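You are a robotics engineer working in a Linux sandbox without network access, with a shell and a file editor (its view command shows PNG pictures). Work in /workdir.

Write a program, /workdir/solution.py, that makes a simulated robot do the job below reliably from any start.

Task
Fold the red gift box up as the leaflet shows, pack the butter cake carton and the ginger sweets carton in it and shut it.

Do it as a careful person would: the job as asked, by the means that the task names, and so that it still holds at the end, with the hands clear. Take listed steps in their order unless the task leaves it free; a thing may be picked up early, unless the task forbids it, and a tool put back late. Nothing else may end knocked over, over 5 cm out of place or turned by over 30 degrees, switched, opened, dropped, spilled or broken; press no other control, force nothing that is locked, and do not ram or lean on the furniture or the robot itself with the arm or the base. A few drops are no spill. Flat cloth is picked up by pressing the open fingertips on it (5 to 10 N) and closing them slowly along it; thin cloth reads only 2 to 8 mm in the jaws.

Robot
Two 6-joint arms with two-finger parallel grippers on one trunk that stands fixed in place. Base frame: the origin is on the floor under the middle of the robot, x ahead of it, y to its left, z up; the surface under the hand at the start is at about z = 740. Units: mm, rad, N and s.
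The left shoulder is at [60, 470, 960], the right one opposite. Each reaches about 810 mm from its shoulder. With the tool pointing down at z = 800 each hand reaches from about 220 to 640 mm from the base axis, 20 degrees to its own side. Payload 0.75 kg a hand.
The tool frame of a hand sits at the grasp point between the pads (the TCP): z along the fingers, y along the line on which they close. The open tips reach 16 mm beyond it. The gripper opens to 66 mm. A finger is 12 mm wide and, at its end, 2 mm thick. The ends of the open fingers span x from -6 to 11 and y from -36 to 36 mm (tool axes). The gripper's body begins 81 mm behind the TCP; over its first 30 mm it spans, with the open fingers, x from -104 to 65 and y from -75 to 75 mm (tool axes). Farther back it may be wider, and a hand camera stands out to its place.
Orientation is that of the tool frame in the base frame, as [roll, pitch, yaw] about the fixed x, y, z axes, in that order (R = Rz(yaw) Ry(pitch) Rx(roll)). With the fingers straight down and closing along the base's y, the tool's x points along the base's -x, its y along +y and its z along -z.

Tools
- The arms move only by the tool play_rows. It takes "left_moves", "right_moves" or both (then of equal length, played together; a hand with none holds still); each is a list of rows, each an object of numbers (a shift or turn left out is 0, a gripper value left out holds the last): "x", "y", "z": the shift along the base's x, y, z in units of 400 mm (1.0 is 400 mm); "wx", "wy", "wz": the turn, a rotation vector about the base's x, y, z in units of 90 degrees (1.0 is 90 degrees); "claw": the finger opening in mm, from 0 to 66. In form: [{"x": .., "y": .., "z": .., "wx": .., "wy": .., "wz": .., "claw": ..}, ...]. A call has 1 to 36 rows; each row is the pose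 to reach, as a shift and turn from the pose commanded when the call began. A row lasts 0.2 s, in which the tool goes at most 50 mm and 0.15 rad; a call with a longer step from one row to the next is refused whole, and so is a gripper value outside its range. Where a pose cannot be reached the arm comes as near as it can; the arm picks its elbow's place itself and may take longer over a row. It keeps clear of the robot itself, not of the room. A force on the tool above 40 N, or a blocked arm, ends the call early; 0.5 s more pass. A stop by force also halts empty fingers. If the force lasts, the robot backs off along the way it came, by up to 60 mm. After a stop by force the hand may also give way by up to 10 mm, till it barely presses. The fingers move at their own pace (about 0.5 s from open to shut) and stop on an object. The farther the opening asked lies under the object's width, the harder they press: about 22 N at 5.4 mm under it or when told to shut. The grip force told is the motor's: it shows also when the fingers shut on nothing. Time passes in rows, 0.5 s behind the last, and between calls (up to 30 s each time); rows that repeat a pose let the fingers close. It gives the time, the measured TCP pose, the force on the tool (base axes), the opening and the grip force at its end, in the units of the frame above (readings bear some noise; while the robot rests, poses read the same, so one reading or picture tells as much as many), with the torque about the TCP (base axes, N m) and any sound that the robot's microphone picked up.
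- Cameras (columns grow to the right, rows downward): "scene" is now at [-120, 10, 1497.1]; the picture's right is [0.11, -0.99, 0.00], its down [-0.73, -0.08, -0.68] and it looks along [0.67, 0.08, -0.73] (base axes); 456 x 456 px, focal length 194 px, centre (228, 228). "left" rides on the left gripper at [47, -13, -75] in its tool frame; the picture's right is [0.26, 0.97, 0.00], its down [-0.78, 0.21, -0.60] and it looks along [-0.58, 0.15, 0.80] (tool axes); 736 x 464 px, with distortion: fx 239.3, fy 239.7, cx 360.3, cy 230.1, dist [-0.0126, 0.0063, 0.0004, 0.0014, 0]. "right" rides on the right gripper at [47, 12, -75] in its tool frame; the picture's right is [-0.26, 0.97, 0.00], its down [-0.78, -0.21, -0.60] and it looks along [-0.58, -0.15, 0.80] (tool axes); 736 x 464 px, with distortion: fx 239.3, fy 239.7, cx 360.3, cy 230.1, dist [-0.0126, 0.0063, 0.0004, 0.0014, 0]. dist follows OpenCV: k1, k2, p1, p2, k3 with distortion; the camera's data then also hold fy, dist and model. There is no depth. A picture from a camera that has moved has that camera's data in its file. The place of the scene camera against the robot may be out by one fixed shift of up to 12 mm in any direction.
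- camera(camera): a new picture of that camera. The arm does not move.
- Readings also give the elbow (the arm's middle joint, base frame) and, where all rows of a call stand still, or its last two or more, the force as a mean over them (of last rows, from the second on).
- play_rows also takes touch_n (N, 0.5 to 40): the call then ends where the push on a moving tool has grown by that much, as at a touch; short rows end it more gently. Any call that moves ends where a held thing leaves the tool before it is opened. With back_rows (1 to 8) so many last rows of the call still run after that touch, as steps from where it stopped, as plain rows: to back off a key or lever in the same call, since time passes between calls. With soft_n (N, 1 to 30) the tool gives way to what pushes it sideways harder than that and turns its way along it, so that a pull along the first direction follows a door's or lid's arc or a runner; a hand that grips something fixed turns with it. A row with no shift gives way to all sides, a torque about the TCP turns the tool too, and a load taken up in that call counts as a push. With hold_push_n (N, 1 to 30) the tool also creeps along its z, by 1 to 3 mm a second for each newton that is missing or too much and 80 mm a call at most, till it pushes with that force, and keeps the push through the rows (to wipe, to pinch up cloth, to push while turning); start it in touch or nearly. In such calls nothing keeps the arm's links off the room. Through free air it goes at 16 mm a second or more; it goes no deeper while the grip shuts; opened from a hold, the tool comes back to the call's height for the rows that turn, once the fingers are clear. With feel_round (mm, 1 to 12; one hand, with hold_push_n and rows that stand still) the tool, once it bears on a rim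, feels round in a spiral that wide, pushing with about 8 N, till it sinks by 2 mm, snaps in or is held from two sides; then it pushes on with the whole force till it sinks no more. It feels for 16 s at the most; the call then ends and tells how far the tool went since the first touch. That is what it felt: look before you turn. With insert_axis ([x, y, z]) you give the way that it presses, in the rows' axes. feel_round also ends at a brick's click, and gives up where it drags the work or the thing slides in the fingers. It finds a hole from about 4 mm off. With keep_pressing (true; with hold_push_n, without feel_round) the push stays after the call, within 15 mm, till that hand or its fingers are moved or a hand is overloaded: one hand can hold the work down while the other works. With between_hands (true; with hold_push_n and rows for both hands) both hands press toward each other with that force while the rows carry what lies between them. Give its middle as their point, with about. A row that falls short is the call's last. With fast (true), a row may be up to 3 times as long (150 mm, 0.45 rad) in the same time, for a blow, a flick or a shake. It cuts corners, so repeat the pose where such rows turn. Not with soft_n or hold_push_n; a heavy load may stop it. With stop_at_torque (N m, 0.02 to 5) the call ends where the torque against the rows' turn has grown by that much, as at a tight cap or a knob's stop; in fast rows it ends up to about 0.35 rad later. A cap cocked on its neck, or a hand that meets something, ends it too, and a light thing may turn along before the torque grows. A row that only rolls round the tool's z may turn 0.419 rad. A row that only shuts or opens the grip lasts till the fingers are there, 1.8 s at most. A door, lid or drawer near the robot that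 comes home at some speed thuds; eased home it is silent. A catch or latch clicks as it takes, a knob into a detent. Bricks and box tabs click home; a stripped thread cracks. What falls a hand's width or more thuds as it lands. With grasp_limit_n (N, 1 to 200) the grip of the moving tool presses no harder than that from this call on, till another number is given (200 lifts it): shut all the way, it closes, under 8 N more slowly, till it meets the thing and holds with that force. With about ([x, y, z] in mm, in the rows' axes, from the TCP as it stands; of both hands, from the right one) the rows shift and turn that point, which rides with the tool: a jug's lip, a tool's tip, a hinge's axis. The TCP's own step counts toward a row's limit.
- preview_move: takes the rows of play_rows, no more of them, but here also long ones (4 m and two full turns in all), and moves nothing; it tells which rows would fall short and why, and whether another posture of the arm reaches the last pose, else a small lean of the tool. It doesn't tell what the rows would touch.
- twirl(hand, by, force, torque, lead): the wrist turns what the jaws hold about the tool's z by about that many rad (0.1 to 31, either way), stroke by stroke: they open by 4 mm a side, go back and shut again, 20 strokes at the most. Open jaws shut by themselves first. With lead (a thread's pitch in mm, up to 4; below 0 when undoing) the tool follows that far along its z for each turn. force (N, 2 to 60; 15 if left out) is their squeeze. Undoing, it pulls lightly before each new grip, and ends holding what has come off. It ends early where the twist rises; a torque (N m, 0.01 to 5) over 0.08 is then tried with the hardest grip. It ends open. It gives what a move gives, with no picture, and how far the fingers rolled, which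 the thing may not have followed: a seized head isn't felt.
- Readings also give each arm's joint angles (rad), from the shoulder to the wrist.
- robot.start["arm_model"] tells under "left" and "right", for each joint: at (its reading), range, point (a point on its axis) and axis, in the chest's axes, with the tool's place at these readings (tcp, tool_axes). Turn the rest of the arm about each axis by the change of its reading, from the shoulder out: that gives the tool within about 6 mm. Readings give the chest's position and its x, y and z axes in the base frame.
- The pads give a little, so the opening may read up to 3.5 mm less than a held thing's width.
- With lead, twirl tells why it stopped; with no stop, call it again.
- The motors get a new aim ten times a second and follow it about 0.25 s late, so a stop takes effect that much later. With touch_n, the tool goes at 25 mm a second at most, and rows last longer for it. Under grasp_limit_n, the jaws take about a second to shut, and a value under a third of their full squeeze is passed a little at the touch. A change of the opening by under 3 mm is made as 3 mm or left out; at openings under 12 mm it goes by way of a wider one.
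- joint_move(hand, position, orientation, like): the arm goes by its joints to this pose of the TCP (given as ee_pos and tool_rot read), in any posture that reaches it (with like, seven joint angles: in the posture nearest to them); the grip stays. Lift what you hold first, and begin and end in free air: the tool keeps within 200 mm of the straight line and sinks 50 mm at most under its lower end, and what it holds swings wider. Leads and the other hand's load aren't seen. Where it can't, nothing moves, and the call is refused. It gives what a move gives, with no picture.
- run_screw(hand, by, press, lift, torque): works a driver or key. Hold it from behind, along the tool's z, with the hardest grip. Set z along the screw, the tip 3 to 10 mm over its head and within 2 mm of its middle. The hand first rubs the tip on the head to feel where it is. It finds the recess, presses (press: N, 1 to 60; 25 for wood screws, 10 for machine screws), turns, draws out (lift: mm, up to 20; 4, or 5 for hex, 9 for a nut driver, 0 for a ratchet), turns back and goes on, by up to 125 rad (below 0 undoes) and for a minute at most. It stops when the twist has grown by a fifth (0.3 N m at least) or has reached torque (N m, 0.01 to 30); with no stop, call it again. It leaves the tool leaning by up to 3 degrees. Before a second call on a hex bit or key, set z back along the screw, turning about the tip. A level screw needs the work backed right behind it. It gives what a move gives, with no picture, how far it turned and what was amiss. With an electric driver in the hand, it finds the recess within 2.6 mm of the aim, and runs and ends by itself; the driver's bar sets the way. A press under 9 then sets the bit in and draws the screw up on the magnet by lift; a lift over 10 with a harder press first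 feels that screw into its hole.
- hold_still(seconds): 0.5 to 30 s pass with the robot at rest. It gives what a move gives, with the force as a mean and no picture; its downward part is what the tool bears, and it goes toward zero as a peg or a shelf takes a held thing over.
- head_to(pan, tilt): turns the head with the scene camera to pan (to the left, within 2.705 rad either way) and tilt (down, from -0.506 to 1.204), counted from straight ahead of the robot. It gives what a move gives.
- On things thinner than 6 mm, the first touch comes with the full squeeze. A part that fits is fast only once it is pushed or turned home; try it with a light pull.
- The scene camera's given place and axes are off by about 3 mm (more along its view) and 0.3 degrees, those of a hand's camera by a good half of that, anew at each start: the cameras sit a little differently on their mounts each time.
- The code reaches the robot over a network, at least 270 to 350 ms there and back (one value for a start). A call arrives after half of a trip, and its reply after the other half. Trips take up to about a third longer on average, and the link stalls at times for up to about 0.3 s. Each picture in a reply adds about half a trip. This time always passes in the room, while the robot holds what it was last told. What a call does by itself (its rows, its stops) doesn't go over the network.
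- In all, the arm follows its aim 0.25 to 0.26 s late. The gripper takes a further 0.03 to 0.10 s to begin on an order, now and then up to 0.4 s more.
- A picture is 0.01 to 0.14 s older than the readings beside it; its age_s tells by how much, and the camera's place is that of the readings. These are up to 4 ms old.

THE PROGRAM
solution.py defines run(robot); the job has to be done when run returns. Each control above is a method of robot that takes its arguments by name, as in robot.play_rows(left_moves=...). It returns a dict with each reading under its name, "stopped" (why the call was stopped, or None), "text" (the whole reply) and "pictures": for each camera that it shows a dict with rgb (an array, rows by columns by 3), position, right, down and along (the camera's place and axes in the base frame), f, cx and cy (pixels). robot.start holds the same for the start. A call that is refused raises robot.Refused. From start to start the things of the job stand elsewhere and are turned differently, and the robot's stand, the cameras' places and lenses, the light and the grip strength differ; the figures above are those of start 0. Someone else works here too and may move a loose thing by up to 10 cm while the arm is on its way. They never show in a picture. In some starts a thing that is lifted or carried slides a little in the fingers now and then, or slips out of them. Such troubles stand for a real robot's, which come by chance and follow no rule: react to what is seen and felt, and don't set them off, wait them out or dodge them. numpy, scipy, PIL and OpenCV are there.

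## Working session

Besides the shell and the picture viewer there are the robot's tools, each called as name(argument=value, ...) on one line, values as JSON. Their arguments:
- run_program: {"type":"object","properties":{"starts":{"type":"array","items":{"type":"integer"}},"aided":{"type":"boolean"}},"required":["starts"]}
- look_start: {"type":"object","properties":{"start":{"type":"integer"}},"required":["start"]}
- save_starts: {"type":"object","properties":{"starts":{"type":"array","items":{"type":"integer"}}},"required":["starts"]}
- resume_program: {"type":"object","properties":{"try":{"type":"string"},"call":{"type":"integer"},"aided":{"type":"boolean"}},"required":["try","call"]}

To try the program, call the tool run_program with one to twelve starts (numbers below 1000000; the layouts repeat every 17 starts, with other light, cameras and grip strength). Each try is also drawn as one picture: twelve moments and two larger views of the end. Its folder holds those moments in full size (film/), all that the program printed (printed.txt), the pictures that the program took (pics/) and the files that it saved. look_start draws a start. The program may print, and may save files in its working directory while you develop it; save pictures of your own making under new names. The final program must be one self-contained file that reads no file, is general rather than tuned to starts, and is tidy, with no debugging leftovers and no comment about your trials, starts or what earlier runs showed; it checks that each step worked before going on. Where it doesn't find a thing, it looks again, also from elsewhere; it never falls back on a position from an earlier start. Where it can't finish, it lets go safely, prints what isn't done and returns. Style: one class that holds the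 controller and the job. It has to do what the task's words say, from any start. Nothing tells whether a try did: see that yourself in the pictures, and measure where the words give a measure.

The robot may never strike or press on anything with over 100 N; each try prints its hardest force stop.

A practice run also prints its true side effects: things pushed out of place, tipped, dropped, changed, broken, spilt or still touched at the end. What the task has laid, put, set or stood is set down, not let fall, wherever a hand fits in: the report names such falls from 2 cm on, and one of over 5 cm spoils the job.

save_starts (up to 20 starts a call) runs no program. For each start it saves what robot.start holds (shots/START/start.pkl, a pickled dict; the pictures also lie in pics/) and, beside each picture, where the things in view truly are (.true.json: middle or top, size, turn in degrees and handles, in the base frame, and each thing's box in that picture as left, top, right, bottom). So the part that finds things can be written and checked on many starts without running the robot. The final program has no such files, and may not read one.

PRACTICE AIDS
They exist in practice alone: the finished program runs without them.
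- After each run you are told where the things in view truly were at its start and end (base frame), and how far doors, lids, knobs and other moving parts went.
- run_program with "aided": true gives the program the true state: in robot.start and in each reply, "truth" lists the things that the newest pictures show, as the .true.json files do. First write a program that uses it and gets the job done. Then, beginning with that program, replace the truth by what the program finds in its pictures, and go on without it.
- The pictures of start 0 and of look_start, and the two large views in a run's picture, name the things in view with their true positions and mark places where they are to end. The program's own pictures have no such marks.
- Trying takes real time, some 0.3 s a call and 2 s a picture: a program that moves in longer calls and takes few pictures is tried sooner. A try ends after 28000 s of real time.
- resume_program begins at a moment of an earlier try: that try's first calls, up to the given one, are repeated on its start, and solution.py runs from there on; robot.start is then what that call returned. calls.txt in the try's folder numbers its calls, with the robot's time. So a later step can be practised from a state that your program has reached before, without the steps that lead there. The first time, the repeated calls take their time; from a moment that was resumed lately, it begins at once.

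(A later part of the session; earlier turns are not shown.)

```bash
cd /workdir && cat src/c_motion.py src/d_seeing.py
```

```text
# ---------------------------------------------------------------- the job

WORK_PLACE = {"x": 365.0, "y": 0.0, "yaw": -90.0}
NEAR_PLACE = {**WORK_PLACE, "x": 292.0}  # leaves room for the flat lid
FAR_PLACE = {**WORK_PLACE, "x": 390.0}  # leaves room for a hand between the front wall and the robot
TURNED_PLACE = {**WORK_PLACE, "x": 338.0, "yaw": -110.0}  # turns the left front ear away from the robot
LOOKOUT = {hand: hand_pose(FAR_PLACE, hand, [-290, -8, 190], aim(0, 40), 66) for hand in HANDS}
SURVEY = (([-60, 60, 110], aim(-30, 0, 15), False), ([-20, -100, 140], aim(90, 40), False),
          ([-20, 60, 140], aim(105, 70, -105), False), ([-20, -20, 190], aim(-30, 70, -180), False),
          ([-300, -80, 190], aim(15, 70, -120), False))

# Where a hand pins the card: x, y, heading and tilt.
ON_SIDE_WALL, ON_BACK_WALL = (-125, 0, -110, 3), (-45, 80, 73, 3)
ON_FRONT_FLOOR, BETWEEN_EARS = (-55, -32, 73, 3), (-55, 0, 73, 5)
OVERLOOKS = (([-400, -10, 250], aim(0, -20)), ([-350, -110, 250], aim(75, 0)))
HAND_ROOM = corners((150, 530), (-288, 288), [TABLE])  # here the hands pass low over the table
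GRIP_DEPTH = 11
ATTEMPTS = 6
CLEAR_OF_WING = (-35, 30)  # a hand on a side wall leaves room for the folded wing: its y and opening
DRAG_LAG = np.array([5, 4, 1.5])  # in x, y and yaw, the soft arms fall this short when they drag the box

# The hand's heading, tilt and roll as an ear's fold goes on.
EAR_AIMS = {"back": [(0, -5, 50, -15), (90, 10, 52, -10), (170, 28, 53, -5)],
            "front": [(0, 15, 42, -10), (90, 0, 34, -20), (170, -25, 30, -35)]}


def apart(a, b):
    return np.hypot(a["x"] - b["x"], a["y"] - b["y"])


def require(condition, problem):
    if not condition:
        raise RuntimeError(problem)


def between(a, b, share):
    """The pose part of the way from one to another, with the second one's pivot going straight."""
    start = tcp_of(a) + a.axes @ b.pivot
    axes = to_matrix(to_vector(b.axes @ a.axes.T) * share) @ a.axes
    return Pose(start + (b.point - start) * share, axes, a.claw + (b.claw - a.claw) * share, b.pivot,
                a.force + (b.force - a.force) * share)


def in_steps(start, targets, length, angle):
    """Cuts the hands' ways through target poses into steps of no more than a length and an angle (rad)."""
    steps = []
    for target in targets:
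        count = 1 + int(max(max(np.linalg.norm(tcp_of(pose) - tcp_of(start[hand])) / length,
                                np.linalg.norm(to_vector(pose.axes @ start[hand].axes.T)) / angle)
                            for hand, pose in target.items()))
        steps += [{hand: between(start[hand], pose, (i + 1) / count) for hand, pose in target.items()}
                  for i in range(count)]
        start = target
    return steps


def tool_pose(hand, joints, claw):
    return Pose(*forward(hand, joints), claw, NOTHING, NOTHING)


class GiftBoxJob:
    def __init__(self, robot):
        self.robot = robot
        self.reading = robot.start
        self.offsets = {"left": np.zeros(12), "right": np.zeros(12), "scene": np.zeros(6)}
        self.slack = {hand: np.zeros(6) for hand in HANDS}
        self.joints, self.goal, self.command = {}, {}, self.read_poses()
        self.duty = dict.fromkeys(HANDS)
        self.box = {**dict.fromkeys(FOLDS, 0.0), **WORK_PLACE}
        self.loose, self.expected = WALLS, {}
        self.cartons, self.packed = {}, []
        self.carrying = None
        self.clicks = self.finished = self.attempt = 0
        self.take_stock()

    # ------------------------------------------------------------ moving the arms

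    def read_joints(self, hand):
        sign = SIGN[hand]
        return np.array(self.reading[f"{hand}_joint angles"])[[0, 1, 3, 4, 5, 6]] * [sign, 1, 1, sign, 1, sign]

    def true_joints(self, hand):
        return self.read_joints(hand) + np.radians(self.offsets[hand][:6])

    def opening(self, hand):
        return self.reading[f"{hand}_gripper_width"]

    def read_poses(self):
        return {hand: Pose(np.array(self.reading[f"{hand}_ee_pos"], float),
                           Rotation.from_euler("xyz", self.reading[f"{hand}_tool_rot"]).as_matrix(),
                           self.opening(hand), NOTHING, NOTHING) for hand in HANDS}

    def take_stock(self):
        """Makes the hands' goals the places where they are."""
        for hand in HANDS:
            self.joints[hand] = self.true_joints(hand)
            tcp, axes = forward(hand, self.joints[hand])
            self.goal[hand] = Pose(tcp + axes @ TIP, axes, self.opening(hand), TIP, NOTHING)

    def order(self, hand, joints, force=NOTHING):
        """The joint command that brings the soft, rubbing joints to the given angles and makes the tip push."""
        self.slack[hand] = np.clip(self.slack[hand] + (joints - self.joints[hand]) / np.radians(0.2), -1, 1)
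        self.joints[hand] = joints
        points, axes, tcp, frame = chain(hand, joints)
        push = np.cross(axes, tcp + frame @ TIP - points) @ force / 1000 / STIFFNESS
        droop = DROOP + DROOP_PER_NM * weight_torque(hand, joints)
        wanted = joints - np.radians(self.offsets[hand][:6]) + DEAD_BAND * self.slack[hand] - droop
        return np.clip(wanted + push, JOINT_MIN + 0.005, JOINT_MAX - 0.005)

    def poser(self, hand):
        return partial(hand_pose, self.box, hand)

    def go(self, hand, poses, pace=20, **options):
        """Moves a hand through poses, by `pace` mm a row at most; if the other holds the box, it braces it."""
        targets, other = [{hand: pose} for pose in poses], OTHER[hand]
        if self.duty[other] and not self.duty[hand]:
            held = self.goal[other]
            for target in targets:
                target[other] = held._replace(force=np.r_[np.clip(-target[hand].force[:2], -5.5, 5.5), held.force[2]])
        self.move(targets, pace, **options)

    def move(self, targets, pace, **options):
        def command(hand, pose):
            joints = nearest_posture(hand, tcp_of(pose), pose.axes, self.joints[hand])
            require(joint_margin(joints) > -0.1, f"the {hand} hand cannot reach")
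            return tool_pose(hand, self.order(hand, joints, pose.force), pose.claw)

        steps = in_steps(self.goal, targets, pace, min(0.1, pace / 100))
        self.play([{hand: command(hand, pose) for hand, pose in step.items()} for step in steps], options)
        self.goal.update(targets[-1])

    def play(self, commands, options):
        """Sends commands as rows; goes on where a call only ended because card slid from between the fingers."""
        def row(hand, pose):
            start = self.command[hand]
            numbers = np.r_[(pose.point - start.point) / 400, to_vector(pose.axes @ start.axes.T) / (np.pi / 2),
                            np.clip(pose.claw, 0, 66)]
            return dict(zip(("x", "y", "z", "wx", "wy", "wz", "claw"), numbers.tolist()))

        interruptions = 0
        while commands:
            steps = in_steps(self.command, commands, 48, 0.145)
            batch, commands = steps[:36], steps[36:]
            moves = {f"{hand}_moves": [row(hand, step[hand]) for step in batch] for hand in batch[0]}
            self.reading = self.robot.play_rows(**moves, **options)
            self.command.update(batch[-1])
            self.clicks += len(re.findall("heard:.*click", self.reading["text"]))
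            if self.reading["stopped"]:
                slip = re.search(r"row (\d+)[^\n]*left the tool", self.reading["text"])
                interruptions += 1
                commands = [{**self.command, **step} for step in steps[int(slip[1]) - 1:]] if slip else []
                self.command = self.read_poses()
                require(slip and not self.carrying and interruptions < 6, f"a move was stopped: {self.reading['stopped']}")

    def travel(self, hand, pose, flipped=False):
        """Goes to a pose in free air by the joints, with the wrist bent the usual way or flipped."""
        self.swing(hand, postures(hand, tcp_of(pose), pose.axes)[flipped])
        claw, self.goal[hand] = self.goal[hand].claw, pose
        if abs(claw - pose.claw) > 3:
            self.go(hand, [pose])

    def swing(self, hand, target, splits=3):
        """A joint move, cut into pieces where the fingertips would stray from the straight line."""
        def tip(joints):
            tcp, axes = forward(hand, joints)
            return tcp + axes @ TIP

        middle, line = (self.joints[hand] + target) / 2, (tip(self.joints[hand]) + tip(target)) / 2
        if splits and np.linalg.norm(tip(middle) - line) > 25:
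            for _ in range(10):
                points, axes, _, _ = chain(hand, middle)
                slope = np.cross(axes, tip(middle) - points)[:3]
                middle[:3] += slope @ np.linalg.solve(slope.T @ slope + 400 * np.eye(3), line - tip(middle))
                middle = np.clip(middle, JOINT_MIN + 0.1, JOINT_MAX - 0.05)
            self.swing(hand, middle, splits - 1)
            self.swing(hand, target, splits - 1)
            return
        joints, sign = self.order(hand, target), SIGN[hand]
        command = tool_pose(hand, joints, self.command[hand].claw)
        try:
            self.reading = self.robot.joint_move(
                hand=hand, position=command.point.tolist(),
                orientation=Rotation.from_matrix(command.axes).as_euler("xyz").tolist(),
                like=np.insert(joints * [sign, 1, 1, sign, 1, sign], 2, 0).tolist())
            self.command = self.read_poses() if self.reading["stopped"] else {**self.command, hand: command}
        except self.robot.Refused:
            start = self.read_joints(hand)
            way = np.linspace(start, joints, int(np.abs(joints - start).max() / 0.08) + 2)
            self.play([{hand: tool_pose(hand, step, command.claw)} for step in way], {})
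        require(not self.reading["stopped"] and np.abs(self.read_joints(hand) - joints)[[0, 1, 2, 4]].max() < 0.2,
                f"the {hand} arm did not get through")

    def shift(self, hand, by, pace=15):
        """Takes the push off a hand and moves it by a step given in the box frame, for the left hand."""
        goal = self.goal[hand]
        step = hand_pose(self.box, hand, NOTHING, np.eye(3), force=by).force
        self.go(hand, [goal._replace(force=goal.force / 2), goal._replace(force=NOTHING),
                       goal._replace(point=goal.point + step, force=NOTHING)], pace)


    # ------------------------------------------------------------ seeing

    def snapshot(self, name):
        """A new picture's camera, and the pixels that the robot itself hides."""
        told = camera_of(self.robot.camera(camera=name)["pictures"][name])
        camera = corrected(told, name, {hand: self.read_joints(hand) for hand in HANDS}, self.offsets[name])
        hulls = [hull for hand in HANDS for hull in arm_hulls(hand, self.true_joints(hand), self.opening(hand))]
        if name in HANDS:
            return camera, grown(silhouette(camera, hulls), 4)
        return camera, grown(silhouette(camera, hulls + [PLATFORM]), 1)

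    def find_blank(self):
        for pan in (0, 0.4, -0.4):
            self.robot.head_to(pan=pan, tilt=1.0)
            view = card_view(*self.snapshot("scene"))
            guess = search_table(view, box_shapes, self.box, range(-270, 90, 6))
            blank = fit_outline([view], guess, {"x": 20, "y": 20, "yaw": 10}, (0.1, 0.01), (12, 9, 6, 6))[0]
            if agreement([view], box_shapes(blank)) > 0.9:
                return blank
        raise RuntimeError("the flat box is not in sight")

    def sight(self, name, blank):
        """Locates a camera by the flat blank's outline; gives no sighting if too little of it fits."""
        view = card_view(*self.snapshot(name))
        _, (seen,), information = fit_outline([view], blank, {}, (20, 3), (36, 24, 16, 10, 6, 4, 3, 3))
        if agreement([view._replace(camera=seen)], box_shapes(blank)) < 0.93:
            return []
        noise = np.linalg.inv(information) + np.diag(np.repeat([0.3, 0.05], 3)) ** 2
        return [Sighting(name, {hand: self.read_joints(hand) for hand in HANDS}, camera_of(seen.lens), seen,
                         np.linalg.cholesky(np.linalg.inv(noise)).T)]

    def calibrate(self):
        """Learns where the hands and cameras truly are by viewing the flat blank from several sides."""
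        for _ in range(3):
            self.rest(*HANDS)
            blank = self.find_blank()
            sightings = self.sight("scene", blank)
            for hand in HANDS:
                sightings += self.sight(hand, blank)
                for point, axes, flipped in SURVEY:
                    self.travel(hand, hand_pose(FAR_PLACE, hand, point, axes, 66), flipped)
                    sightings += self.sight(hand, blank)
                self.rest(hand)
            offsets, place, miss = fit_offsets(sightings + self.sight("scene", blank), blank)
            if len(sightings) > 2 * len(SURVEY) and miss < 8:
                self.offsets = offsets
                self.box.update(place)
                return
        raise RuntimeError("the views of the flat box do not agree")

    def box_view(self, name):
        camera, hidden = self.snapshot(name)
        for carton in self.packed:
            hidden |= grown(silhouette(camera, carton_shapes({**self.cartons[carton], **self.box})), 2)
        return card_view(camera, hidden)

    def look(self):
        """Updates the box's place and the folds that may have moved, from the head's and the resting hands' cameras."""
        views = [self.box_view(name) for name in ("scene", *filter(self.resting, HANDS))]
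        guesses = [{**self.box, **self.expected}, self.box] if self.expected else [self.box]
        state, fit = fit_box(views, guesses, [*self.expected, *self.loose])
        require(fit > 0.8, "the box is not to be made out")
        self.box.update(state)
        self.expected = {}
```

```bash
cd /workdir && cat src/e_job.py
```

```text
    # ------------------------------------------------------------ holding the box

    def rest(self, *hands):
        """Lets go of the box and takes the hands to where their cameras overlook it."""
        for hand in hands:
            if self.duty[hand]:
                self.shift(hand, (TABLE + 115 - self.goal[hand].point[2]) * UP)
                self.duty[hand] = None
            if not self.resting(hand):
                self.travel(hand, LOOKOUT[hand])

    def resting(self, hand):
        return self.goal[hand] is LOOKOUT[hand]

    def pin(self, hand, spot, firm=14):
        """Pins the card to the table with the fingertips."""
        x, y, heading, tilt = spot

        def at(height, push=0):
            return hand_pose(self.box, hand, [x, y, 3 + height], aim(heading, tilt, 180), force=-push * UP)

        if self.duty[hand] != spot:
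            self.travel(hand, at(115))
            self.look()
            self.duty[hand] = spot
            self.go(hand, [at(115), at(14)])
        self.go(hand, [at(14), at(2)] + [at(0, share * firm) for share in (0.25, 0.5, 0.75, 1)], 8)

    def hold(self, hand, spot, place):
        """Has one hand pin the box at a place on the table, sliding it there if need be."""
        if self.duty[hand] != spot:
            self.rest(*HANDS)
            self.pin(hand, spot)
        for _ in range(3):
            if apart(self.box, place) > 8:
                self.slide([hand], {**place, "yaw": self.box["yaw"]})
                self.shift(hand, 18 * UP)
                self.look()
                self.pin(hand, spot)
        self.look()

    def slide(self, hands, place):
        """Moves hands that hold the box so that it comes to a place on the table."""
        middle = np.array([self.box["x"], self.box["y"], 0])
        way = np.array([place[key] - self.box[key] for key in ("x", "y", "yaw")])
        way += np.clip(way, -DRAG_LAG, DRAG_LAG)
        self.box.update(place)

        def carried(pose, x, y, yaw):
            return pose._replace(point=rot_z(yaw) @ (pose.point - middle) + middle + [x, y, 0],
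                                 axes=rot_z(yaw) @ pose.axes)

        self.move([{hand: carried(self.goal[hand], *(share * way)) for hand in hands}
                   for share in (0.25, 0.5, 0.75, 1)], 6)

    def middle_place(self):
        """The place in front of the robot, as near as the flat blank can come without being turned."""
        room = min(shape[:, 0].min() for shape in box_shapes(self.box)) - PLATFORM[:, 0].max()
        return {"x": self.box["x"] - max(room, 0), "y": 0}

    def square_blank(self):
        """Draws the flat blank to the middle with one hand and turns it square with both."""
        self.hold("left" if self.box["y"] > 0 else "right", ON_SIDE_WALL, self.middle_place())
        for _ in range(4):
            skew = self.box["yaw"] - NEAR_PLACE["yaw"]
            if abs(skew) < 2.5:
                break
            for hand in HANDS:
                self.pin(hand, ON_SIDE_WALL, 14 if skew * SIGN[hand] > 0 else 7)
            self.slide(HANDS, NEAR_PLACE)
            for hand in HANDS:
                self.shift(hand, 18 * UP)
            self.look()
        self.rest(*HANDS)
        self.look()
        require(abs(self.box["yaw"] - NEAR_PLACE["yaw"]) < 5, "the blank lies askew")

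    # ------------------------------------------------------------ folding the tray

    def free_edge(self, hand, name, rise=0):
        """The middle of an ear's or side flap's cut edge and the panel's axes, as the left hand would meet them."""
        panel = name.replace(hand, "left")
        folds = {fold.replace(hand, "left"): self.box[fold] for fold in FOLDS if OTHER[hand] not in fold}
        folds[panel] += rise
        outline = PANELS[panel].outline
        return outside(panel, folds, *outline[outline[:, 0] == outline[:, 0].min()].mean(0)), folded(folds)[panel][0]

    def flick(self, hand, name):
        """Presses a fingertip against a panel's cut edge and lifts it until it stays off the table."""
        pose = self.poser(hand)
        firm, last_tilt = (6, 14) if "ear" in name else (9, -12)
        overlap = np.clip(self.free_edge(hand, name)[0][2] - 1, 0, 8)

        def at(rise, inward=0, upward=0, shift=NOTHING):
            edge, axes = self.free_edge(hand, name, rise)
            tool = aim(0, blend([(15, 14), (60, last_tilt)], rise)[0], -90)
            return pose(edge + overlap * tool[:, 2] - min(edge[2], 0) * UP + shift, tool, 66, 1, axes @ [inward, 0, upward])

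        self.travel(hand, at(0, shift=[-9, 0, 115]))
        self.go(hand, [at(0, shift=[-9, 0, 12])])
        self.go(hand, [at(0, 0, -1, [-7, 0, 0]), at(0, 0.3 * firm, -1), at(0, 0.6 * firm)], 4)
        self.go(hand, [at(rise, firm * min(1, 0.6 + rise / 75), firm * min(0.22, rise / 80))
                       for rise in (5, 10, 15, 20, 30, 40, 50, 60)], 6)
        self.shift(hand, [-25, 0, 25])
        self.shift(hand, 40 * UP)

    def fold_wall(self, hand, wall):
        """Takes the front or back wall by its lifted ear, draws the box to its next place and folds the wall past upright."""
        pose, ear, side = self.poser(hand), f"left {wall} ear", PANELS[wall].outward[1]

        def grip(angle, claw=0, x=-110):
            axes, shift = folded({wall: angle, ear: blend([(0, 48), (90, 0), (146, -25)], angle)[0]})[ear]
            return pose(axes @ [x, 98 * side, 0] + shift, axes @ aim(-24 * side, 90, -90 * side), claw)

        def scoop(x, z):
            return pose([x, 98 * side, z], rot_y(48) @ aim(-24 * side, 90, -90 * side), 40, side)

        start = self.box[wall] if self.box[wall] > 15 else 0
        if start:
            self.travel(hand, grip(start, 60, -175), flipped=True)
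            self.go(hand, [grip(start, 60, -135), grip(start, 16)], 6)
        else:
            self.travel(hand, scoop(-158, 90), flipped=True)
            self.go(hand, [scoop(-158, 25)])
            self.go(hand, [scoop(-152, 9), scoop(-128, 9), grip(0, 16)], 6)
        self.go(hand, [grip(start)] * 4, grasp_limit_n=200)
        self.rest(OTHER[hand])
        self.go(hand, [grip(angle) for angle in np.linspace(start, 80, 9)[1:]], 8)
        self.slide([hand], TURNED_PLACE if wall == "back" else FAR_PLACE)
        self.go(hand, [grip(angle) for angle in (90, 100, 110, 120, 130, 140, 148)], 7)
        self.go(hand, [grip(130), grip(115), grip(100), grip(90), grip(80), grip(78, 15), grip(75, 30)], 7)
        self.shift(hand, [-70, -15 * side, 70])

    def fold_ear(self, hand, wall):
        """Folds an ear in against its wall, so that it springs back to a right angle, and stands the wall up again."""
        pose, ear, side = self.poser(hand), f"left {wall} ear", PANELS[wall].outward[1]

        def on(panel, angle, x, y, tool, gap=0, push=0, shift=NOTHING):
            point, way = against(panel, {wall: self.box[wall], panel: angle}, x, y * side, tool, gap=gap)
            return pose(point + tool[:, 2] * max(9 - point[2], 0) / tool[2, 2] + shift, tool, force=push * way)

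        def on_ear(angle, **how):
            return on(ear, angle, -130, 74, aim(*blend(EAR_AIMS[wall], angle)), **how)

        def on_wall(angle, **how):
            return on(wall, angle, -79, 98, aim(-12, 58) if wall == "back" else aim(12, 42), **how)

        self.travel(hand, on_ear(0, gap=10, shift=[-45, -15 - 15 * side, 60]))
        self.go(hand, [on_ear(-10, gap=10, shift=[-40, 0, 10]), on_ear(-10, gap=8)])
        self.go(hand, [on_ear(angle, push=1 + angle / 90) for angle in (0, 20, 40, 60, 75, 90, 110, 130, 150, 160, 168)], 9)
        self.go(hand, [on_ear(angle) for angle in (150, 130, 110, 90, 60)] + [on_wall(50, gap=3, shift=[-35, 0, 0])], 14)
        self.go(hand, [on_wall(50, gap=3), on_wall(70, push=1), on_wall(88, push=2), on_wall(68)], 9)
        self.shift(hand, [-75, 0, 55])

    def raise_side(self, hand):
        """Reaches under a side flap and folds the outer wall up."""
        pose = self.poser(hand)

        def at(outer, bend, radius, tilt=45, push=0, shift=NOTHING):
            folds = {"left outer": outer, "left top": 0.2 * bend, "left inner": 0.8 * bend}
            return pose(outside("left inner", folds, -INNER_HINGE - radius, -25) + shift, aim(0, tilt, -90), 66, 1,
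                        push * rot_y(outer + bend)[:, 2])

        self.travel(hand, at(0, 0, 75, shift=80 * UP))
        self.go(hand, [at(0, 0, 75, shift=30 * UP), at(0, 0, 68, shift=9 * UP)], 12)
        self.go(hand, [at(0, 0, 48, shift=9 * UP), at(3, 25, 40), at(20, 32, 25, 45, 1), at(45, 34, 18, 50, 2),
                       at(60, 34, 16, 55, 2), at(75, 34, 14, 60, 2), at(90, 34, 12, 65, 2)], 8)
        self.go(hand, [at(75, 30, 14, 60), at(45, 25, 18, 55), at(45, 25, 18, 55, shift=[-70, 0, 10])], 14)

    def press_ears(self, hand):
        """Presses down on the ears of one side, which pulls the front and back walls upright."""
        pose = self.poser(hand)

        def at(share, push=0, height=0):
            folds = {wall: self.box[wall] + share * (92 - self.box[wall]) for wall in WALLS}
            folds.update({f"left {wall} ear": 90 for wall in WALLS})
            front, back = (outside(f"left {wall} ear", folds, -134, 105.4 * PANELS[wall].outward[1]) for wall in WALLS)
            claw = min(back[1] - front[1], 66)
            return pose([-91, back[1] - claw / 2, (front[2] + back[2]) / 2 + height], rot_x(5) @ aim(0, 15), claw,
                        force=-push * UP)

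        self.travel(hand, at(0, height=62))
        self.look()
        self.duty[hand], self.expected = "ears", dict.fromkeys(WALLS, 88)
        self.go(hand, [at(0, height=62), at(0, height=10)])
        self.go(hand, [at(0, 2), at(0.2, 4), at(0.4, 5), at(0.6, 6), at(0.8, 8), at(1, 10)], 3)

    def press_ridge(self, hand, y=-15, claw=56):
        """Holds the box down by the top of a locked side wall."""
        pose = self.poser(hand)

        def at(x, height, tilt=70, push=0):
            return pose([x, y, height], aim(0, tilt), claw, force=-push * UP)

        if self.duty[hand] == ("ridge", y):
            return
        self.rest(hand)
        self.travel(hand, at(-120, 120, 60))
        self.look()
        self.duty[hand] = ("ridge", y)
        self.go(hand, [at(-120, 120, 60), at(-78, 85)])
        self.go(hand, [at(-78, 72, push=4)] + [at(-78, 70, push=13)] * 2, 4)
        self.look()

    def lock_side(self, hand):
        """Rolls the inner wall over the ears and rocks it until its tabs click into the floor."""
        pose = self.poser(hand)

        def behind(outer, top, inner, radius=10, tilt=62, push=0, shift=NOTHING):
            folds = {"left outer": outer, "left top": top, "left inner": inner}
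            point, way = against("left inner", folds, -INNER_HINGE - radius, -20, aim(0, tilt), 40)
            return pose(point + shift, aim(0, tilt), 40, force=push * way)

        def iron(x, z, push, inward, tilt):
            return pose([x, -20, z], aim(0, tilt), 40, force=[inward, 0, -push])

        def astride(x, z, tilt, push=0, claw=None, reach=None):
            claw = (x + 95.5) / cos_sin(tilt)[0] if claw is None else claw
            lean, = blend([(15, 14), (48, 0)], tilt)
            return pose([x, -20, z], rot_x(lean) @ aim(0, tilt, -90), claw, -1, -push * UP, reach)

        self.travel(hand, pose([-230, 0, 130], aim(0, 50), 40))
        self.go(hand, [behind(45, 3, 22, shift=[-45, 0, 25]), behind(45, 3, 22, shift=[-22, 0, 0])])
        self.go(hand, [behind(45, 3, 22), behind(75, 8, 26, 12, 70, 2), behind(90, 12, 30, 14, 77, 4)], 10)
        self.go(hand, [iron(-76, 80, 6, 2, 77), iron(-74, 74, 12, 1, 77), iron(-73, 68, 16, 1, 62)], 4)
        self.go(hand, [iron(-73, 65, 17, 1, 55), iron(-74, 62, 17, 1, 47), iron(-76, 60, 17, 1, 40)], 4)
        self.go(hand, [iron(-76, 62, 10, 0, 40), iron(-76, 72, 3, 0, 45), iron(-85, 92, 0, 0, 55),
                       iron(-135, 92, 0, 0, 60), pose([-165, -20, 90], aim(0, 55, -30), 40),
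                       astride(-150, 80, 50, claw=45)], 14)
        self.go(hand, [astride(-125, 78, 50, claw=45), astride(-100, 85, 50, claw=45), astride(-75, 80, 48, 1, 38),
                       astride(-66, 66, 28, 4)], 6)
        self.go(hand, [astride(-65, 56, 22, 6), astride(-66, 48, 15, 7), astride(-70, 42, 8, 7),
                       astride(-74, 32, 0, 4, 24), astride(-74, 24, -20, 2, 35)], 4)
        self.go(hand, [astride(-78, 24, -20, 4, 0, 28)] * 3, 5)
        clicks = self.clicks
        for _ in range(3):
            self.go(hand, [astride(-85, 24, -20, 2, 24), astride(-85, 24, 3, 2, 14)], 4)
            if self.clicks > clicks:
                break
            self.go(hand, [astride(-85, 24, 3, 4, 0, 10)] * 3, 5)
            self.go(hand, [astride(-85, 24, -6, 10, 0, 12), astride(-85, 24, -16, 12, 0, 18)], 3)
        self.go(hand, [astride(-82, 24, -3, 2, 24)] * 2 + [astride(-75, 24, 0, 0, 30), astride(-75, 110, 0, 0, 30)], 10)
```

```bash
cd /workdir && cat src/f_cartons.py src/g_lid.py; cat t/devtail.py t/mk.sh t/x4.py t/sum.sh t/lg.sh
```

```text
    # ------------------------------------------------------------ the cartons

    def over(self, hand, carton, height, claw=66, back=0):
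        """The hand's pose across a carton's width, some height above the grip."""
        least = -180 - 30 * SIGN[hand]
        frame = {**carton, "yaw": (carton["yaw"] - least) % 180 + least}
        return hand_pose(frame, hand, [-back, 0, CARTONS[carton["name"]][2] - GRIP_DEPTH + height], aim(0, 0), claw)

    def overlook(self, hand):
        """Pictures of the table on one hand's side, from one place after another."""
        for point, axes in OVERLOOKS:
            self.travel(hand, hand_pose(FAR_PLACE, hand, point, axes, 66))
            yield self.snapshot(hand)

    def inspect(self, hand, guess, height):
        """Looks down on the place where a carton is thought to be, and notes it if it is in sight."""
        self.travel(hand, self.over(hand, guess, height, back=25 - height / 4))
        carton = fit_carton(guess["name"], *self.snapshot(hand))
        if carton:
            self.cartons[guess["name"]] = carton
        return carton

    def find_carton(self, name):
        """Searches the table for a carton, first where it was seen last; gives the hand that is then above it."""
        likely = self.cartons[name]["y"] if name in self.cartons else -sum(c["y"] for c in self.cartons.values())
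        hands = HANDS if likely >= 0 else HANDS[::-1]
        self.rest(hands[0])
        if name in self.cartons and self.inspect(hands[0], self.cartons[name], 130):
            return hands[0]
        for hand in hands:
            self.rest(hand)
            for picture in self.overlook(hand):
                guess = fit_carton(name, *picture, least=0.2)
                near = guess and 230 < guess["x"] < 600 and 110 < -SIGN[hand] * guess["y"] < 570
                if near and self.inspect(hand, guess, 130):
                    return hand
            self.rest(hand)
        raise RuntimeError(f"the {name} carton is not in sight")

    def holds_carton(self, hand):
        return abs(self.opening(hand) - CARTON_WIDTH) < 5

    def pick(self, hand, name):
        """Comes down on a carton, looking at it again on the way, and lifts it in a gentle grip."""
        carton = self.inspect(hand, self.cartons[name], 40)
        require(carton, f"the {name} carton has been moved")
        self.go(hand, [self.over(hand, carton, 40), self.over(hand, carton, 22)])
        self.go(hand, [self.over(hand, carton, 0)], 8)
        self.go(hand, [self.over(hand, carton, 0, 0)] * 6, grasp_limit_n=6)
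        require(self.holds_carton(hand), f"the {name} carton is not in the jaws")
        self.carrying = hand, carton
        self.go(hand, [self.over(hand, carton, 18, 0)], 10)

    def put_down(self, hand, place):
        """Sets the carton in the hand down on the table."""
        self.go(hand, [self.over(hand, place, 18, 0)])
        self.go(hand, [self.over(hand, place, 0, 0)], 5)
        self.carrying, self.cartons[place["name"]] = None, place
        self.go(hand, [self.over(hand, place, 0)] * 4 + [self.over(hand, place, 60)])

    def make_room(self, name):
        """Finds a carton and, if the blank or the hands would run into it, moves it to the nearest free place."""
        hand = self.find_carton(name)
        stages = [box_shapes({**self.box, **place}) for place in ({}, self.middle_place(), NEAR_PLACE)]
        swept = [np.vstack(pair) for before, after in zip(stages, stages[1:]) for pair in zip(before, after)]
        needed = grown(ground_mask(swept), 5) | ground_mask([HAND_ROOM])
        carton = self.cartons[name]
        covered = ground_mask(carton_shapes(carton))
        if needed[covered].any():
            bare = np.any([bare_table(*picture) for picture in self.overlook(hand)], 0) | grown(covered, 8)
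            size = np.array(CARTONS[name][1::-1]) // CELL
            fits = ((cv2.blur(np.float32(bare), tuple(size + 10)) > 0.97) & (np.abs(GROUND[..., 0] - 385) < 60)
                    & (cv2.blur(np.float32(needed), tuple(size + 5)) < 0.001))
            require(fits.any(), f"there is no free place for the {name} carton")
            places = [{**carton, "x": x, "y": y, "yaw": 0} for x, y, _ in GROUND[fits]]
            self.inspect(hand, carton, 130)
            self.pick(hand, name)
            self.put_down(hand, min(places, key=partial(apart, carton)))
            parked = self.inspect(hand, self.cartons[name], 130)
            require(parked and needed[ground_mask(carton_shapes(parked))].mean() < 0.1, f"the {name} carton is in the way")
        self.rest(hand)

    def pack(self, name):
        """Lays a carton in the middle of the box, on any that is already there, while the other hand holds the box."""
        hand = "left" if self.cartons[name]["y"] > 0 else "right"
        level = 2 * HALF_CARD + sum(CARTONS[other][2] for other in self.packed)

        def at(x, y, height, claw=0):
            return hand_pose(self.box, hand, [x, y, height + CARTONS[name][2] - GRIP_DEPTH], rot_x(7) @ aim(0, 0), claw)

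        def look_inside():
            self.go(hand, [at(-50, -25, 95, 66)], 30)
            inside = fit_carton(name, *self.snapshot(hand), level, least=0.3)
            self.go(hand, [at(-200, -25, 120, 66)], 30)
            self.rest(hand)
            if inside and apart(inside, self.box) < 50:
                self.cartons[name] = inside
                self.packed.append(name)
            return name in self.packed

        self.rest(hand)
        self.press_ridge(OTHER[hand])
        if self.attempt:
            self.travel(hand, at(-200, -25, 120, 66))
            if look_inside():
                return
        require(self.find_carton(name) == hand and self.duty[OTHER[hand]], f"the {name} carton has been moved")
        self.pick(hand, name)
        self.go(hand, [at(-270, -25, 20), at(-200, -25, 20), at(-170, -25, 80), at(0, -25, 80)], 25)
        self.go(hand, [at(0, -3, 72), at(0, 4, level + 20)], 10)
        self.go(hand, [at(0, 6, level + 1)], 4)
        self.carrying = None
        self.go(hand, [at(0, 6, level + 1, 54)] * 3)
        self.go(hand, [at(0, 2, level + 30, 54), at(0, -3, 72, 40), at(0, -25, 85, 40)], 12)
        require(look_inside(), f"the {name} carton is not in the box")

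    # ------------------------------------------------------------ the lid

    def fold_tuck(self, hand):
        """Pinches the tuck flap from the side and rolls it forward past a right angle."""
        pose, lid = self.poser(hand), self.box["lid"]

        def at(angle, claw=0, x=-55):
            axes, shift = folded({"back": 90, "lid": lid, "tuck": angle})["tuck"]
            return pose(axes @ [x, TUCK_HINGE + 24, 0] + shift, axes @ aim(-12, 90, 90), claw)

        self.travel(hand, at(0, 50, -170))
        self.go(hand, [at(0, 50)])
        self.go(hand, [at(0)] * 5, grasp_limit_n=200)
        self.go(hand, [at(angle) for angle in range(10, 121, 10)], 10)
        self.go(hand, [at(angle) for angle in range(110, 69, -10)] + [at(70, 20)] * 3 + [at(70, 20, -170)], 12)

    def fold_wing(self, hand):
        """Sweeps a wing round with one finger and squeezes it flat on the lid; it springs back to a right angle."""
        pose, lid = self.poser(hand), self.box["lid"]
        tool = aim(0, 90, lid)

        def at(angle, radius=38, gap=0, push=0, claw=None, shift=NOTHING):
            claw = min(radius * cos_sin(angle)[1] + 8, 66) if claw is None else claw
            folds = {"back": 90, "lid": lid, "left wing": angle}
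            point, way = against("left wing", folds, -82 - radius, 183, tool, claw, -1, gap)
            return pose(point + shift, tool, claw, -1, push * way)

        self.travel(hand, at(0, 42, 12, shift=[-60, 0, 0]))
        self.go(hand, [at(0, 42, 12)])
        self.go(hand, [at(angle, 42, push=1) for angle in range(0, 91, 15)], 9)
        self.go(hand, [at(angle, push=1) for angle in range(105, 166, 15)], 7)
        self.go(hand, [at(172, 36, claw=0)] * 5, grasp_limit_n=10)
        self.go(hand, [at(angle) for angle in range(160, 89, -15)] + [at(90, shift=[-70, 0, 0])], 12)

    def shut(self, hand):
        """Carries the lid down between two fingers that squeeze the tuck flap in; the other hand backs the box."""
        pose, backing = self.poser(hand), self.poser(OTHER[hand])
        lid, tuck = self.box["lid"], self.box["tuck"]

        def spanning(front, back, push=0, inward=0, gap=0, aside=0):
            span = back - front
            turn = rot_x(np.degrees(np.arctan2(span[2], span[1])))
            return pose((front + back) / 2 + turn @ [-aside, 0, 4 + gap], turn @ aim(0, 68),
                        min(np.linalg.norm(span), 66), force=[0, inward, -push])

        def astride(lid, tuck, on_tuck, on_lid, *forces, **offsets):
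            folds = {"back": 90, "lid": lid, "tuck": tuck}
            return spanning(outside("tuck", folds, -15, TUCK_HINGE + on_tuck),
                            outside("lid", folds, -15, TUCK_HINGE - on_lid), *forces, **offsets)

        def on_top(lid, push):
            return spanning(np.array([-15, -70, np.interp(lid, [73, 90], [100, 74])]),
                            outside("lid", {"back": 90, "lid": lid}, -15, TUCK_HINGE - 30), push)

        self.travel(hand, astride(lid, tuck, 24, 8, gap=18, aside=190), flipped=True)
        self.go(hand, [astride(lid, tuck, 24, 8, gap=18)])
        self.go(hand, [astride(angle, tuck, 24, 8, 3) for angle in np.linspace(lid, 15, 4)], 7)
        self.go(hand, [astride(26, tuck, 20, 14, 3)], 5)
        self.shift(OTHER[hand], 15 * UP)
        self.duty[OTHER[hand]] = None
        self.go(OTHER[hand], [backing([-150, -30, 110], aim(0, 62)), backing([-140, 75, 80], aim(-24, 64)),
                              backing([-5, 70, 55], aim(-24, 64))])
        self.go(OTHER[hand], [backing([-5, 61, 55], aim(-24, 64))], 5)
        self.go(hand, [astride(35, tuck, 20, 20, 2), astride(45, tuck, 20, 20, 2)], 7)
        self.go(hand, [astride(45, tuck, 40, 32)], 5)
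        self.go(hand, [astride(45, angle, 40, 32, 0, 2) for angle in (70, 80, 90, 100)]
                + [astride(45, angle, 38, 32, 0, 4) for angle in (110, 120)], 4)
        self.go(hand, [astride(52, 120, 36, 32, 2, 3), astride(60, 120, 32, 32, 2, 3), astride(66, 118, 28, 32, 2, 3)], 4)
        self.go(hand, [astride(73, 112, 20, 32, 3, 1)], 4)
        self.go(hand, [on_top(75, 4), on_top(80, 4), on_top(86, 4)], 4)
        self.go(hand, [on_top(90, 5), on_top(90, 8), on_top(90, 10), on_top(90, 10)], 3)
        self.go(OTHER[hand], [backing([-80, 85, 70], aim(-24, 64)), backing([-150, 60, 120], aim(-24, 64))])
        self.shift(hand, 60 * UP)


import pickle, base64, time, traceback, sys, zlib
np.set_printoptions(suppress=True, linewidth=220, precision=1)
STATE = []
def log(*a):
    with open('log.txt', 'a') as f: print(*a, file=f)
def key_of(n):
    n = n.replace('red gift box ', '')
    for a, b in ((' wall top', ' top'), (' wall', ''), (' flap', ''), ('lid wing', 'wing')): n = n.replace(a, b)
    return n
def short(k): return k[0].upper() if ' ' not in k and k in PANELS else k if ' ' not in k else ''.join(w[0] for w in k.split())
class Spy:
    def __init__(s, robot):
        s.robot = robot; s.start = robot.start; s.Refused = robot.Refused; s.calls = 0; s.job = None
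        s.true = {**dict.fromkeys(FOLDS, 0), 'x': 0, 'y': 0, 'yaw': 0, 'tilt': 0}; s.told = dict(s.true); s.things = {}; s.fresh = set(); s.note(robot.start)
    def note(s, r):
        s.fresh = set()
        for t in r.get('truth', []):
            if t['name'] == 'red gift box': s.true.update(x=t['centre'][0], y=t['centre'][1], yaw=t['yaw'], tilt=t['tilt'])
            elif 'now' in t: s.true[key_of(t['name'])] = t['now']; s.fresh.add(key_of(t['name']))
            else: s.things[t['name']] = t
    def news(s):
        c = [k for k in s.true if abs(s.true[k] - s.told[k]) > 1.4]; s.told.update({k: s.true[k] for k in c})
        return ' '.join(f'{short(k)}={s.true[k]:.0f}' for k in c)
    def __getattr__(s, name):
        def f(**kw):
            try: r = getattr(s.robot, name)(**kw)
            except s.Refused as e: s.calls += 1; log(s.calls, 'REFUSED', name, str(e)[:160]); raise
            s.calls += 1; s.note(r)
            if name == 'camera':
                p = r['pictures'][kw['camera']]; j = s.job
                pickle.dump(dict(pictures=r['pictures'], true=dict(s.true), things=dict(s.things), last=j.reading, box=dict(j.box), offsets=j.offsets), open(f"p{s.calls:03d}_{kw['camera']}.pkl", 'wb'))
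            else:
                extra = [l[:130] for l in r['text'].split('\n') if not l.startswith(('left_', 'right_', 'time', 'chest', 'head', 'left joints', 'right joints', 'stops so far'))]
                if extra: log(s.calls, '!!', name, extra)
            return r
        return f
class Dev(GiftBoxJob):
    def __init__(s, robot):
        spy = Spy(robot); super().__init__(spy); spy.job = s
        if STATE:
            a, b = min((pickle.loads(zlib.decompress(base64.b64decode(x))) for x in STATE), key=lambda x: abs(x[0]['reading']['time'] - robot.start['time']) + np.abs(np.subtract(x[0]['reading']['left_ee_pos'], robot.start['left_ee_pos'])).sum()); s.__dict__.update(a); spy.__dict__.update(b); s.goal, s.command = ({h: LOOKOUT[h] if g is None else Pose(*g) for h, g in d.items()} for d in (s.goal, s.command))
    def save(s):
        a = {k: v for k, v in s.__dict__.items() if k not in ('robot', 'views')}; a['goal'], a['command'] = ({h: None if g is LOOKOUT[h] else tuple(g) for h, g in d.items()} for d in (s.goal, s.command))
        a['reading'] = {k: v for k, v in s.reading.items() if k not in ('pictures', 'truth')}
        open(f's{s.robot.calls:03d}.st', 'wb').write(zlib.compress(pickle.dumps((a, {k: getattr(s.robot, k) for k in ('calls', 'true', 'told', 'things')}))))
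    def where(s):
        f = sys._getframe(2)
        while f.f_code.co_name in ('go', 'shift', '<lambda>', 'fold'): f = f.f_back
        return f.f_code.co_name
    def move(s, targets, pace, **o):
        w = s.where()
        try: super().move(targets, pace, **o)
        finally:
          for hand, g in list(targets[-1].items())[:1 + (w == 'slide')]:
            p, R = forward(hand, s.true_joints(hand)); B = rot_z(s.box['yaw']) * [-SIGN[hand], 1, 1]; t = p + R @ g.pivot
            i = lambda v: ','.join(f'{x:.0f}'.replace('-0', '0') for x in v); n = s.robot.news()
            if n or w not in ('travel', 'rest', 'pin', 'hold'): log(s.robot.calls, w, hand[0].upper(), i((t - [s.box['x'], s.box['y'], TABLE]) @ B), 'e' + i((t - g.point) @ B), 'F' + i(np.array(s.reading[hand + '_contact_force']) @ B), f'c{s.opening(hand):.0f}', '|', n)
        s.save()
    def travel(s, hand, pose, flipped=False):
        super().travel(hand, pose, flipped); n = s.robot.news(); s.save()
        if n: log(s.robot.calls, s.where(), 'TRAVEL', hand, n)
    TRUST = False
    def calibrate(s):
        super().calibrate(); s.bias = {k: s.box[k] - s.robot.true[k] for k in s.box}; log('cal', np.array([s.bias[k] for k in ('x', 'y', 'yaw')])); s.save()
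    def steps(s):
        def wrap(p, f):
            r = s.robot
            if s.UNTIL and s.UNTIL in p: raise SystemExit
            try: f(); w = '=='
            except Exception as e: w = '== FAIL ' + repr(e)[:150] + ' @' + '/'.join(x.name for x in traceback.extract_tb(e.__traceback__)[1:5]); raise
            finally: log(r.calls, w, p, round(s.reading['time']), ' '.join(f'{short(k)}={v:.0f}' for k, v in r.true.items() if abs(v) > 2 and abs(v - 90) > 2.5), *[f"{t['centre']},{t['yaw']},{t['tilt']}".replace('.0', '').replace(' ', '') for n, t in r.things.items() if n[:6] in p]); s.save()
        for p, f in super().steps(): yield p, partial(wrap, p, f)
    UNTIL = None
    def look(s):
        pickle.dump((dict(s.box), s.expected), open(f'l{s.robot.calls + 1:03d}.pkl', 'wb'))
        super().look(); T = s.robot.true
        bad = {short(k): round(s.box[k] - T[k] - s.bias[k]) for k in s.box if abs(s.box[k] - T[k] - s.bias[k]) > (8 if k in FOLDS else 2.5)}
        if bad and T['x']: log(s.robot.calls, 'LOOK off', bad)
        if s.TRUST: s.box.update({k: float(T[k]) for k in FOLDS})
        s.save()
#!/bin/bash
# mk.sh exp.py [run call]...
cd /workdir; X=$1; shift; cat src/[a-y]_*.py t/devtail.py > solution.py
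while [ -n "$1" ]; do echo "STATE.append('$(base64 -w0 $(ls -d runs/$1 runs/$1* 2>/dev/null| head -1)/s$(printf %03d $2).st)')" >> solution.py; shift 2; done
cat t/$X >> solution.py; python3 -m py_compile solution.py; date
def run(robot):
    try: Dev(robot).run()
    except SystemExit: pass
#!/bin/bash
# sum.sh RUN: failures and the last step of each try
for d in /workdir/runs/$1*; do echo "# $(basename $d)"; grep -E "FAIL|REFUSED|!!" $d/log.txt | grep -Ev "heard: click|out of reach" | cut -c1-${W:-230} | head -${N:-8}; grep " == " $d/log.txt | tail -1 | cut -c1-150; done
#!/bin/bash
# lg.sh RUN FROMCALL [TOCALL] [grep -v pattern]
D=/workdir/runs/$1; [ -d $D ] || D=$(ls -d /workdir/runs/$1*)
for d in $D; do echo "# $(basename $d)"; awk -v a=$2 -v b=${3:-9999} '{if($1+0>0)n=$1; if(n>=a&&n<=b)print}' $d/log.txt | sed 's/fold_//' | grep -Ev "${4:-zzzz}" | cut -c1-125; done 2>&1 | head -${N:-100}
```

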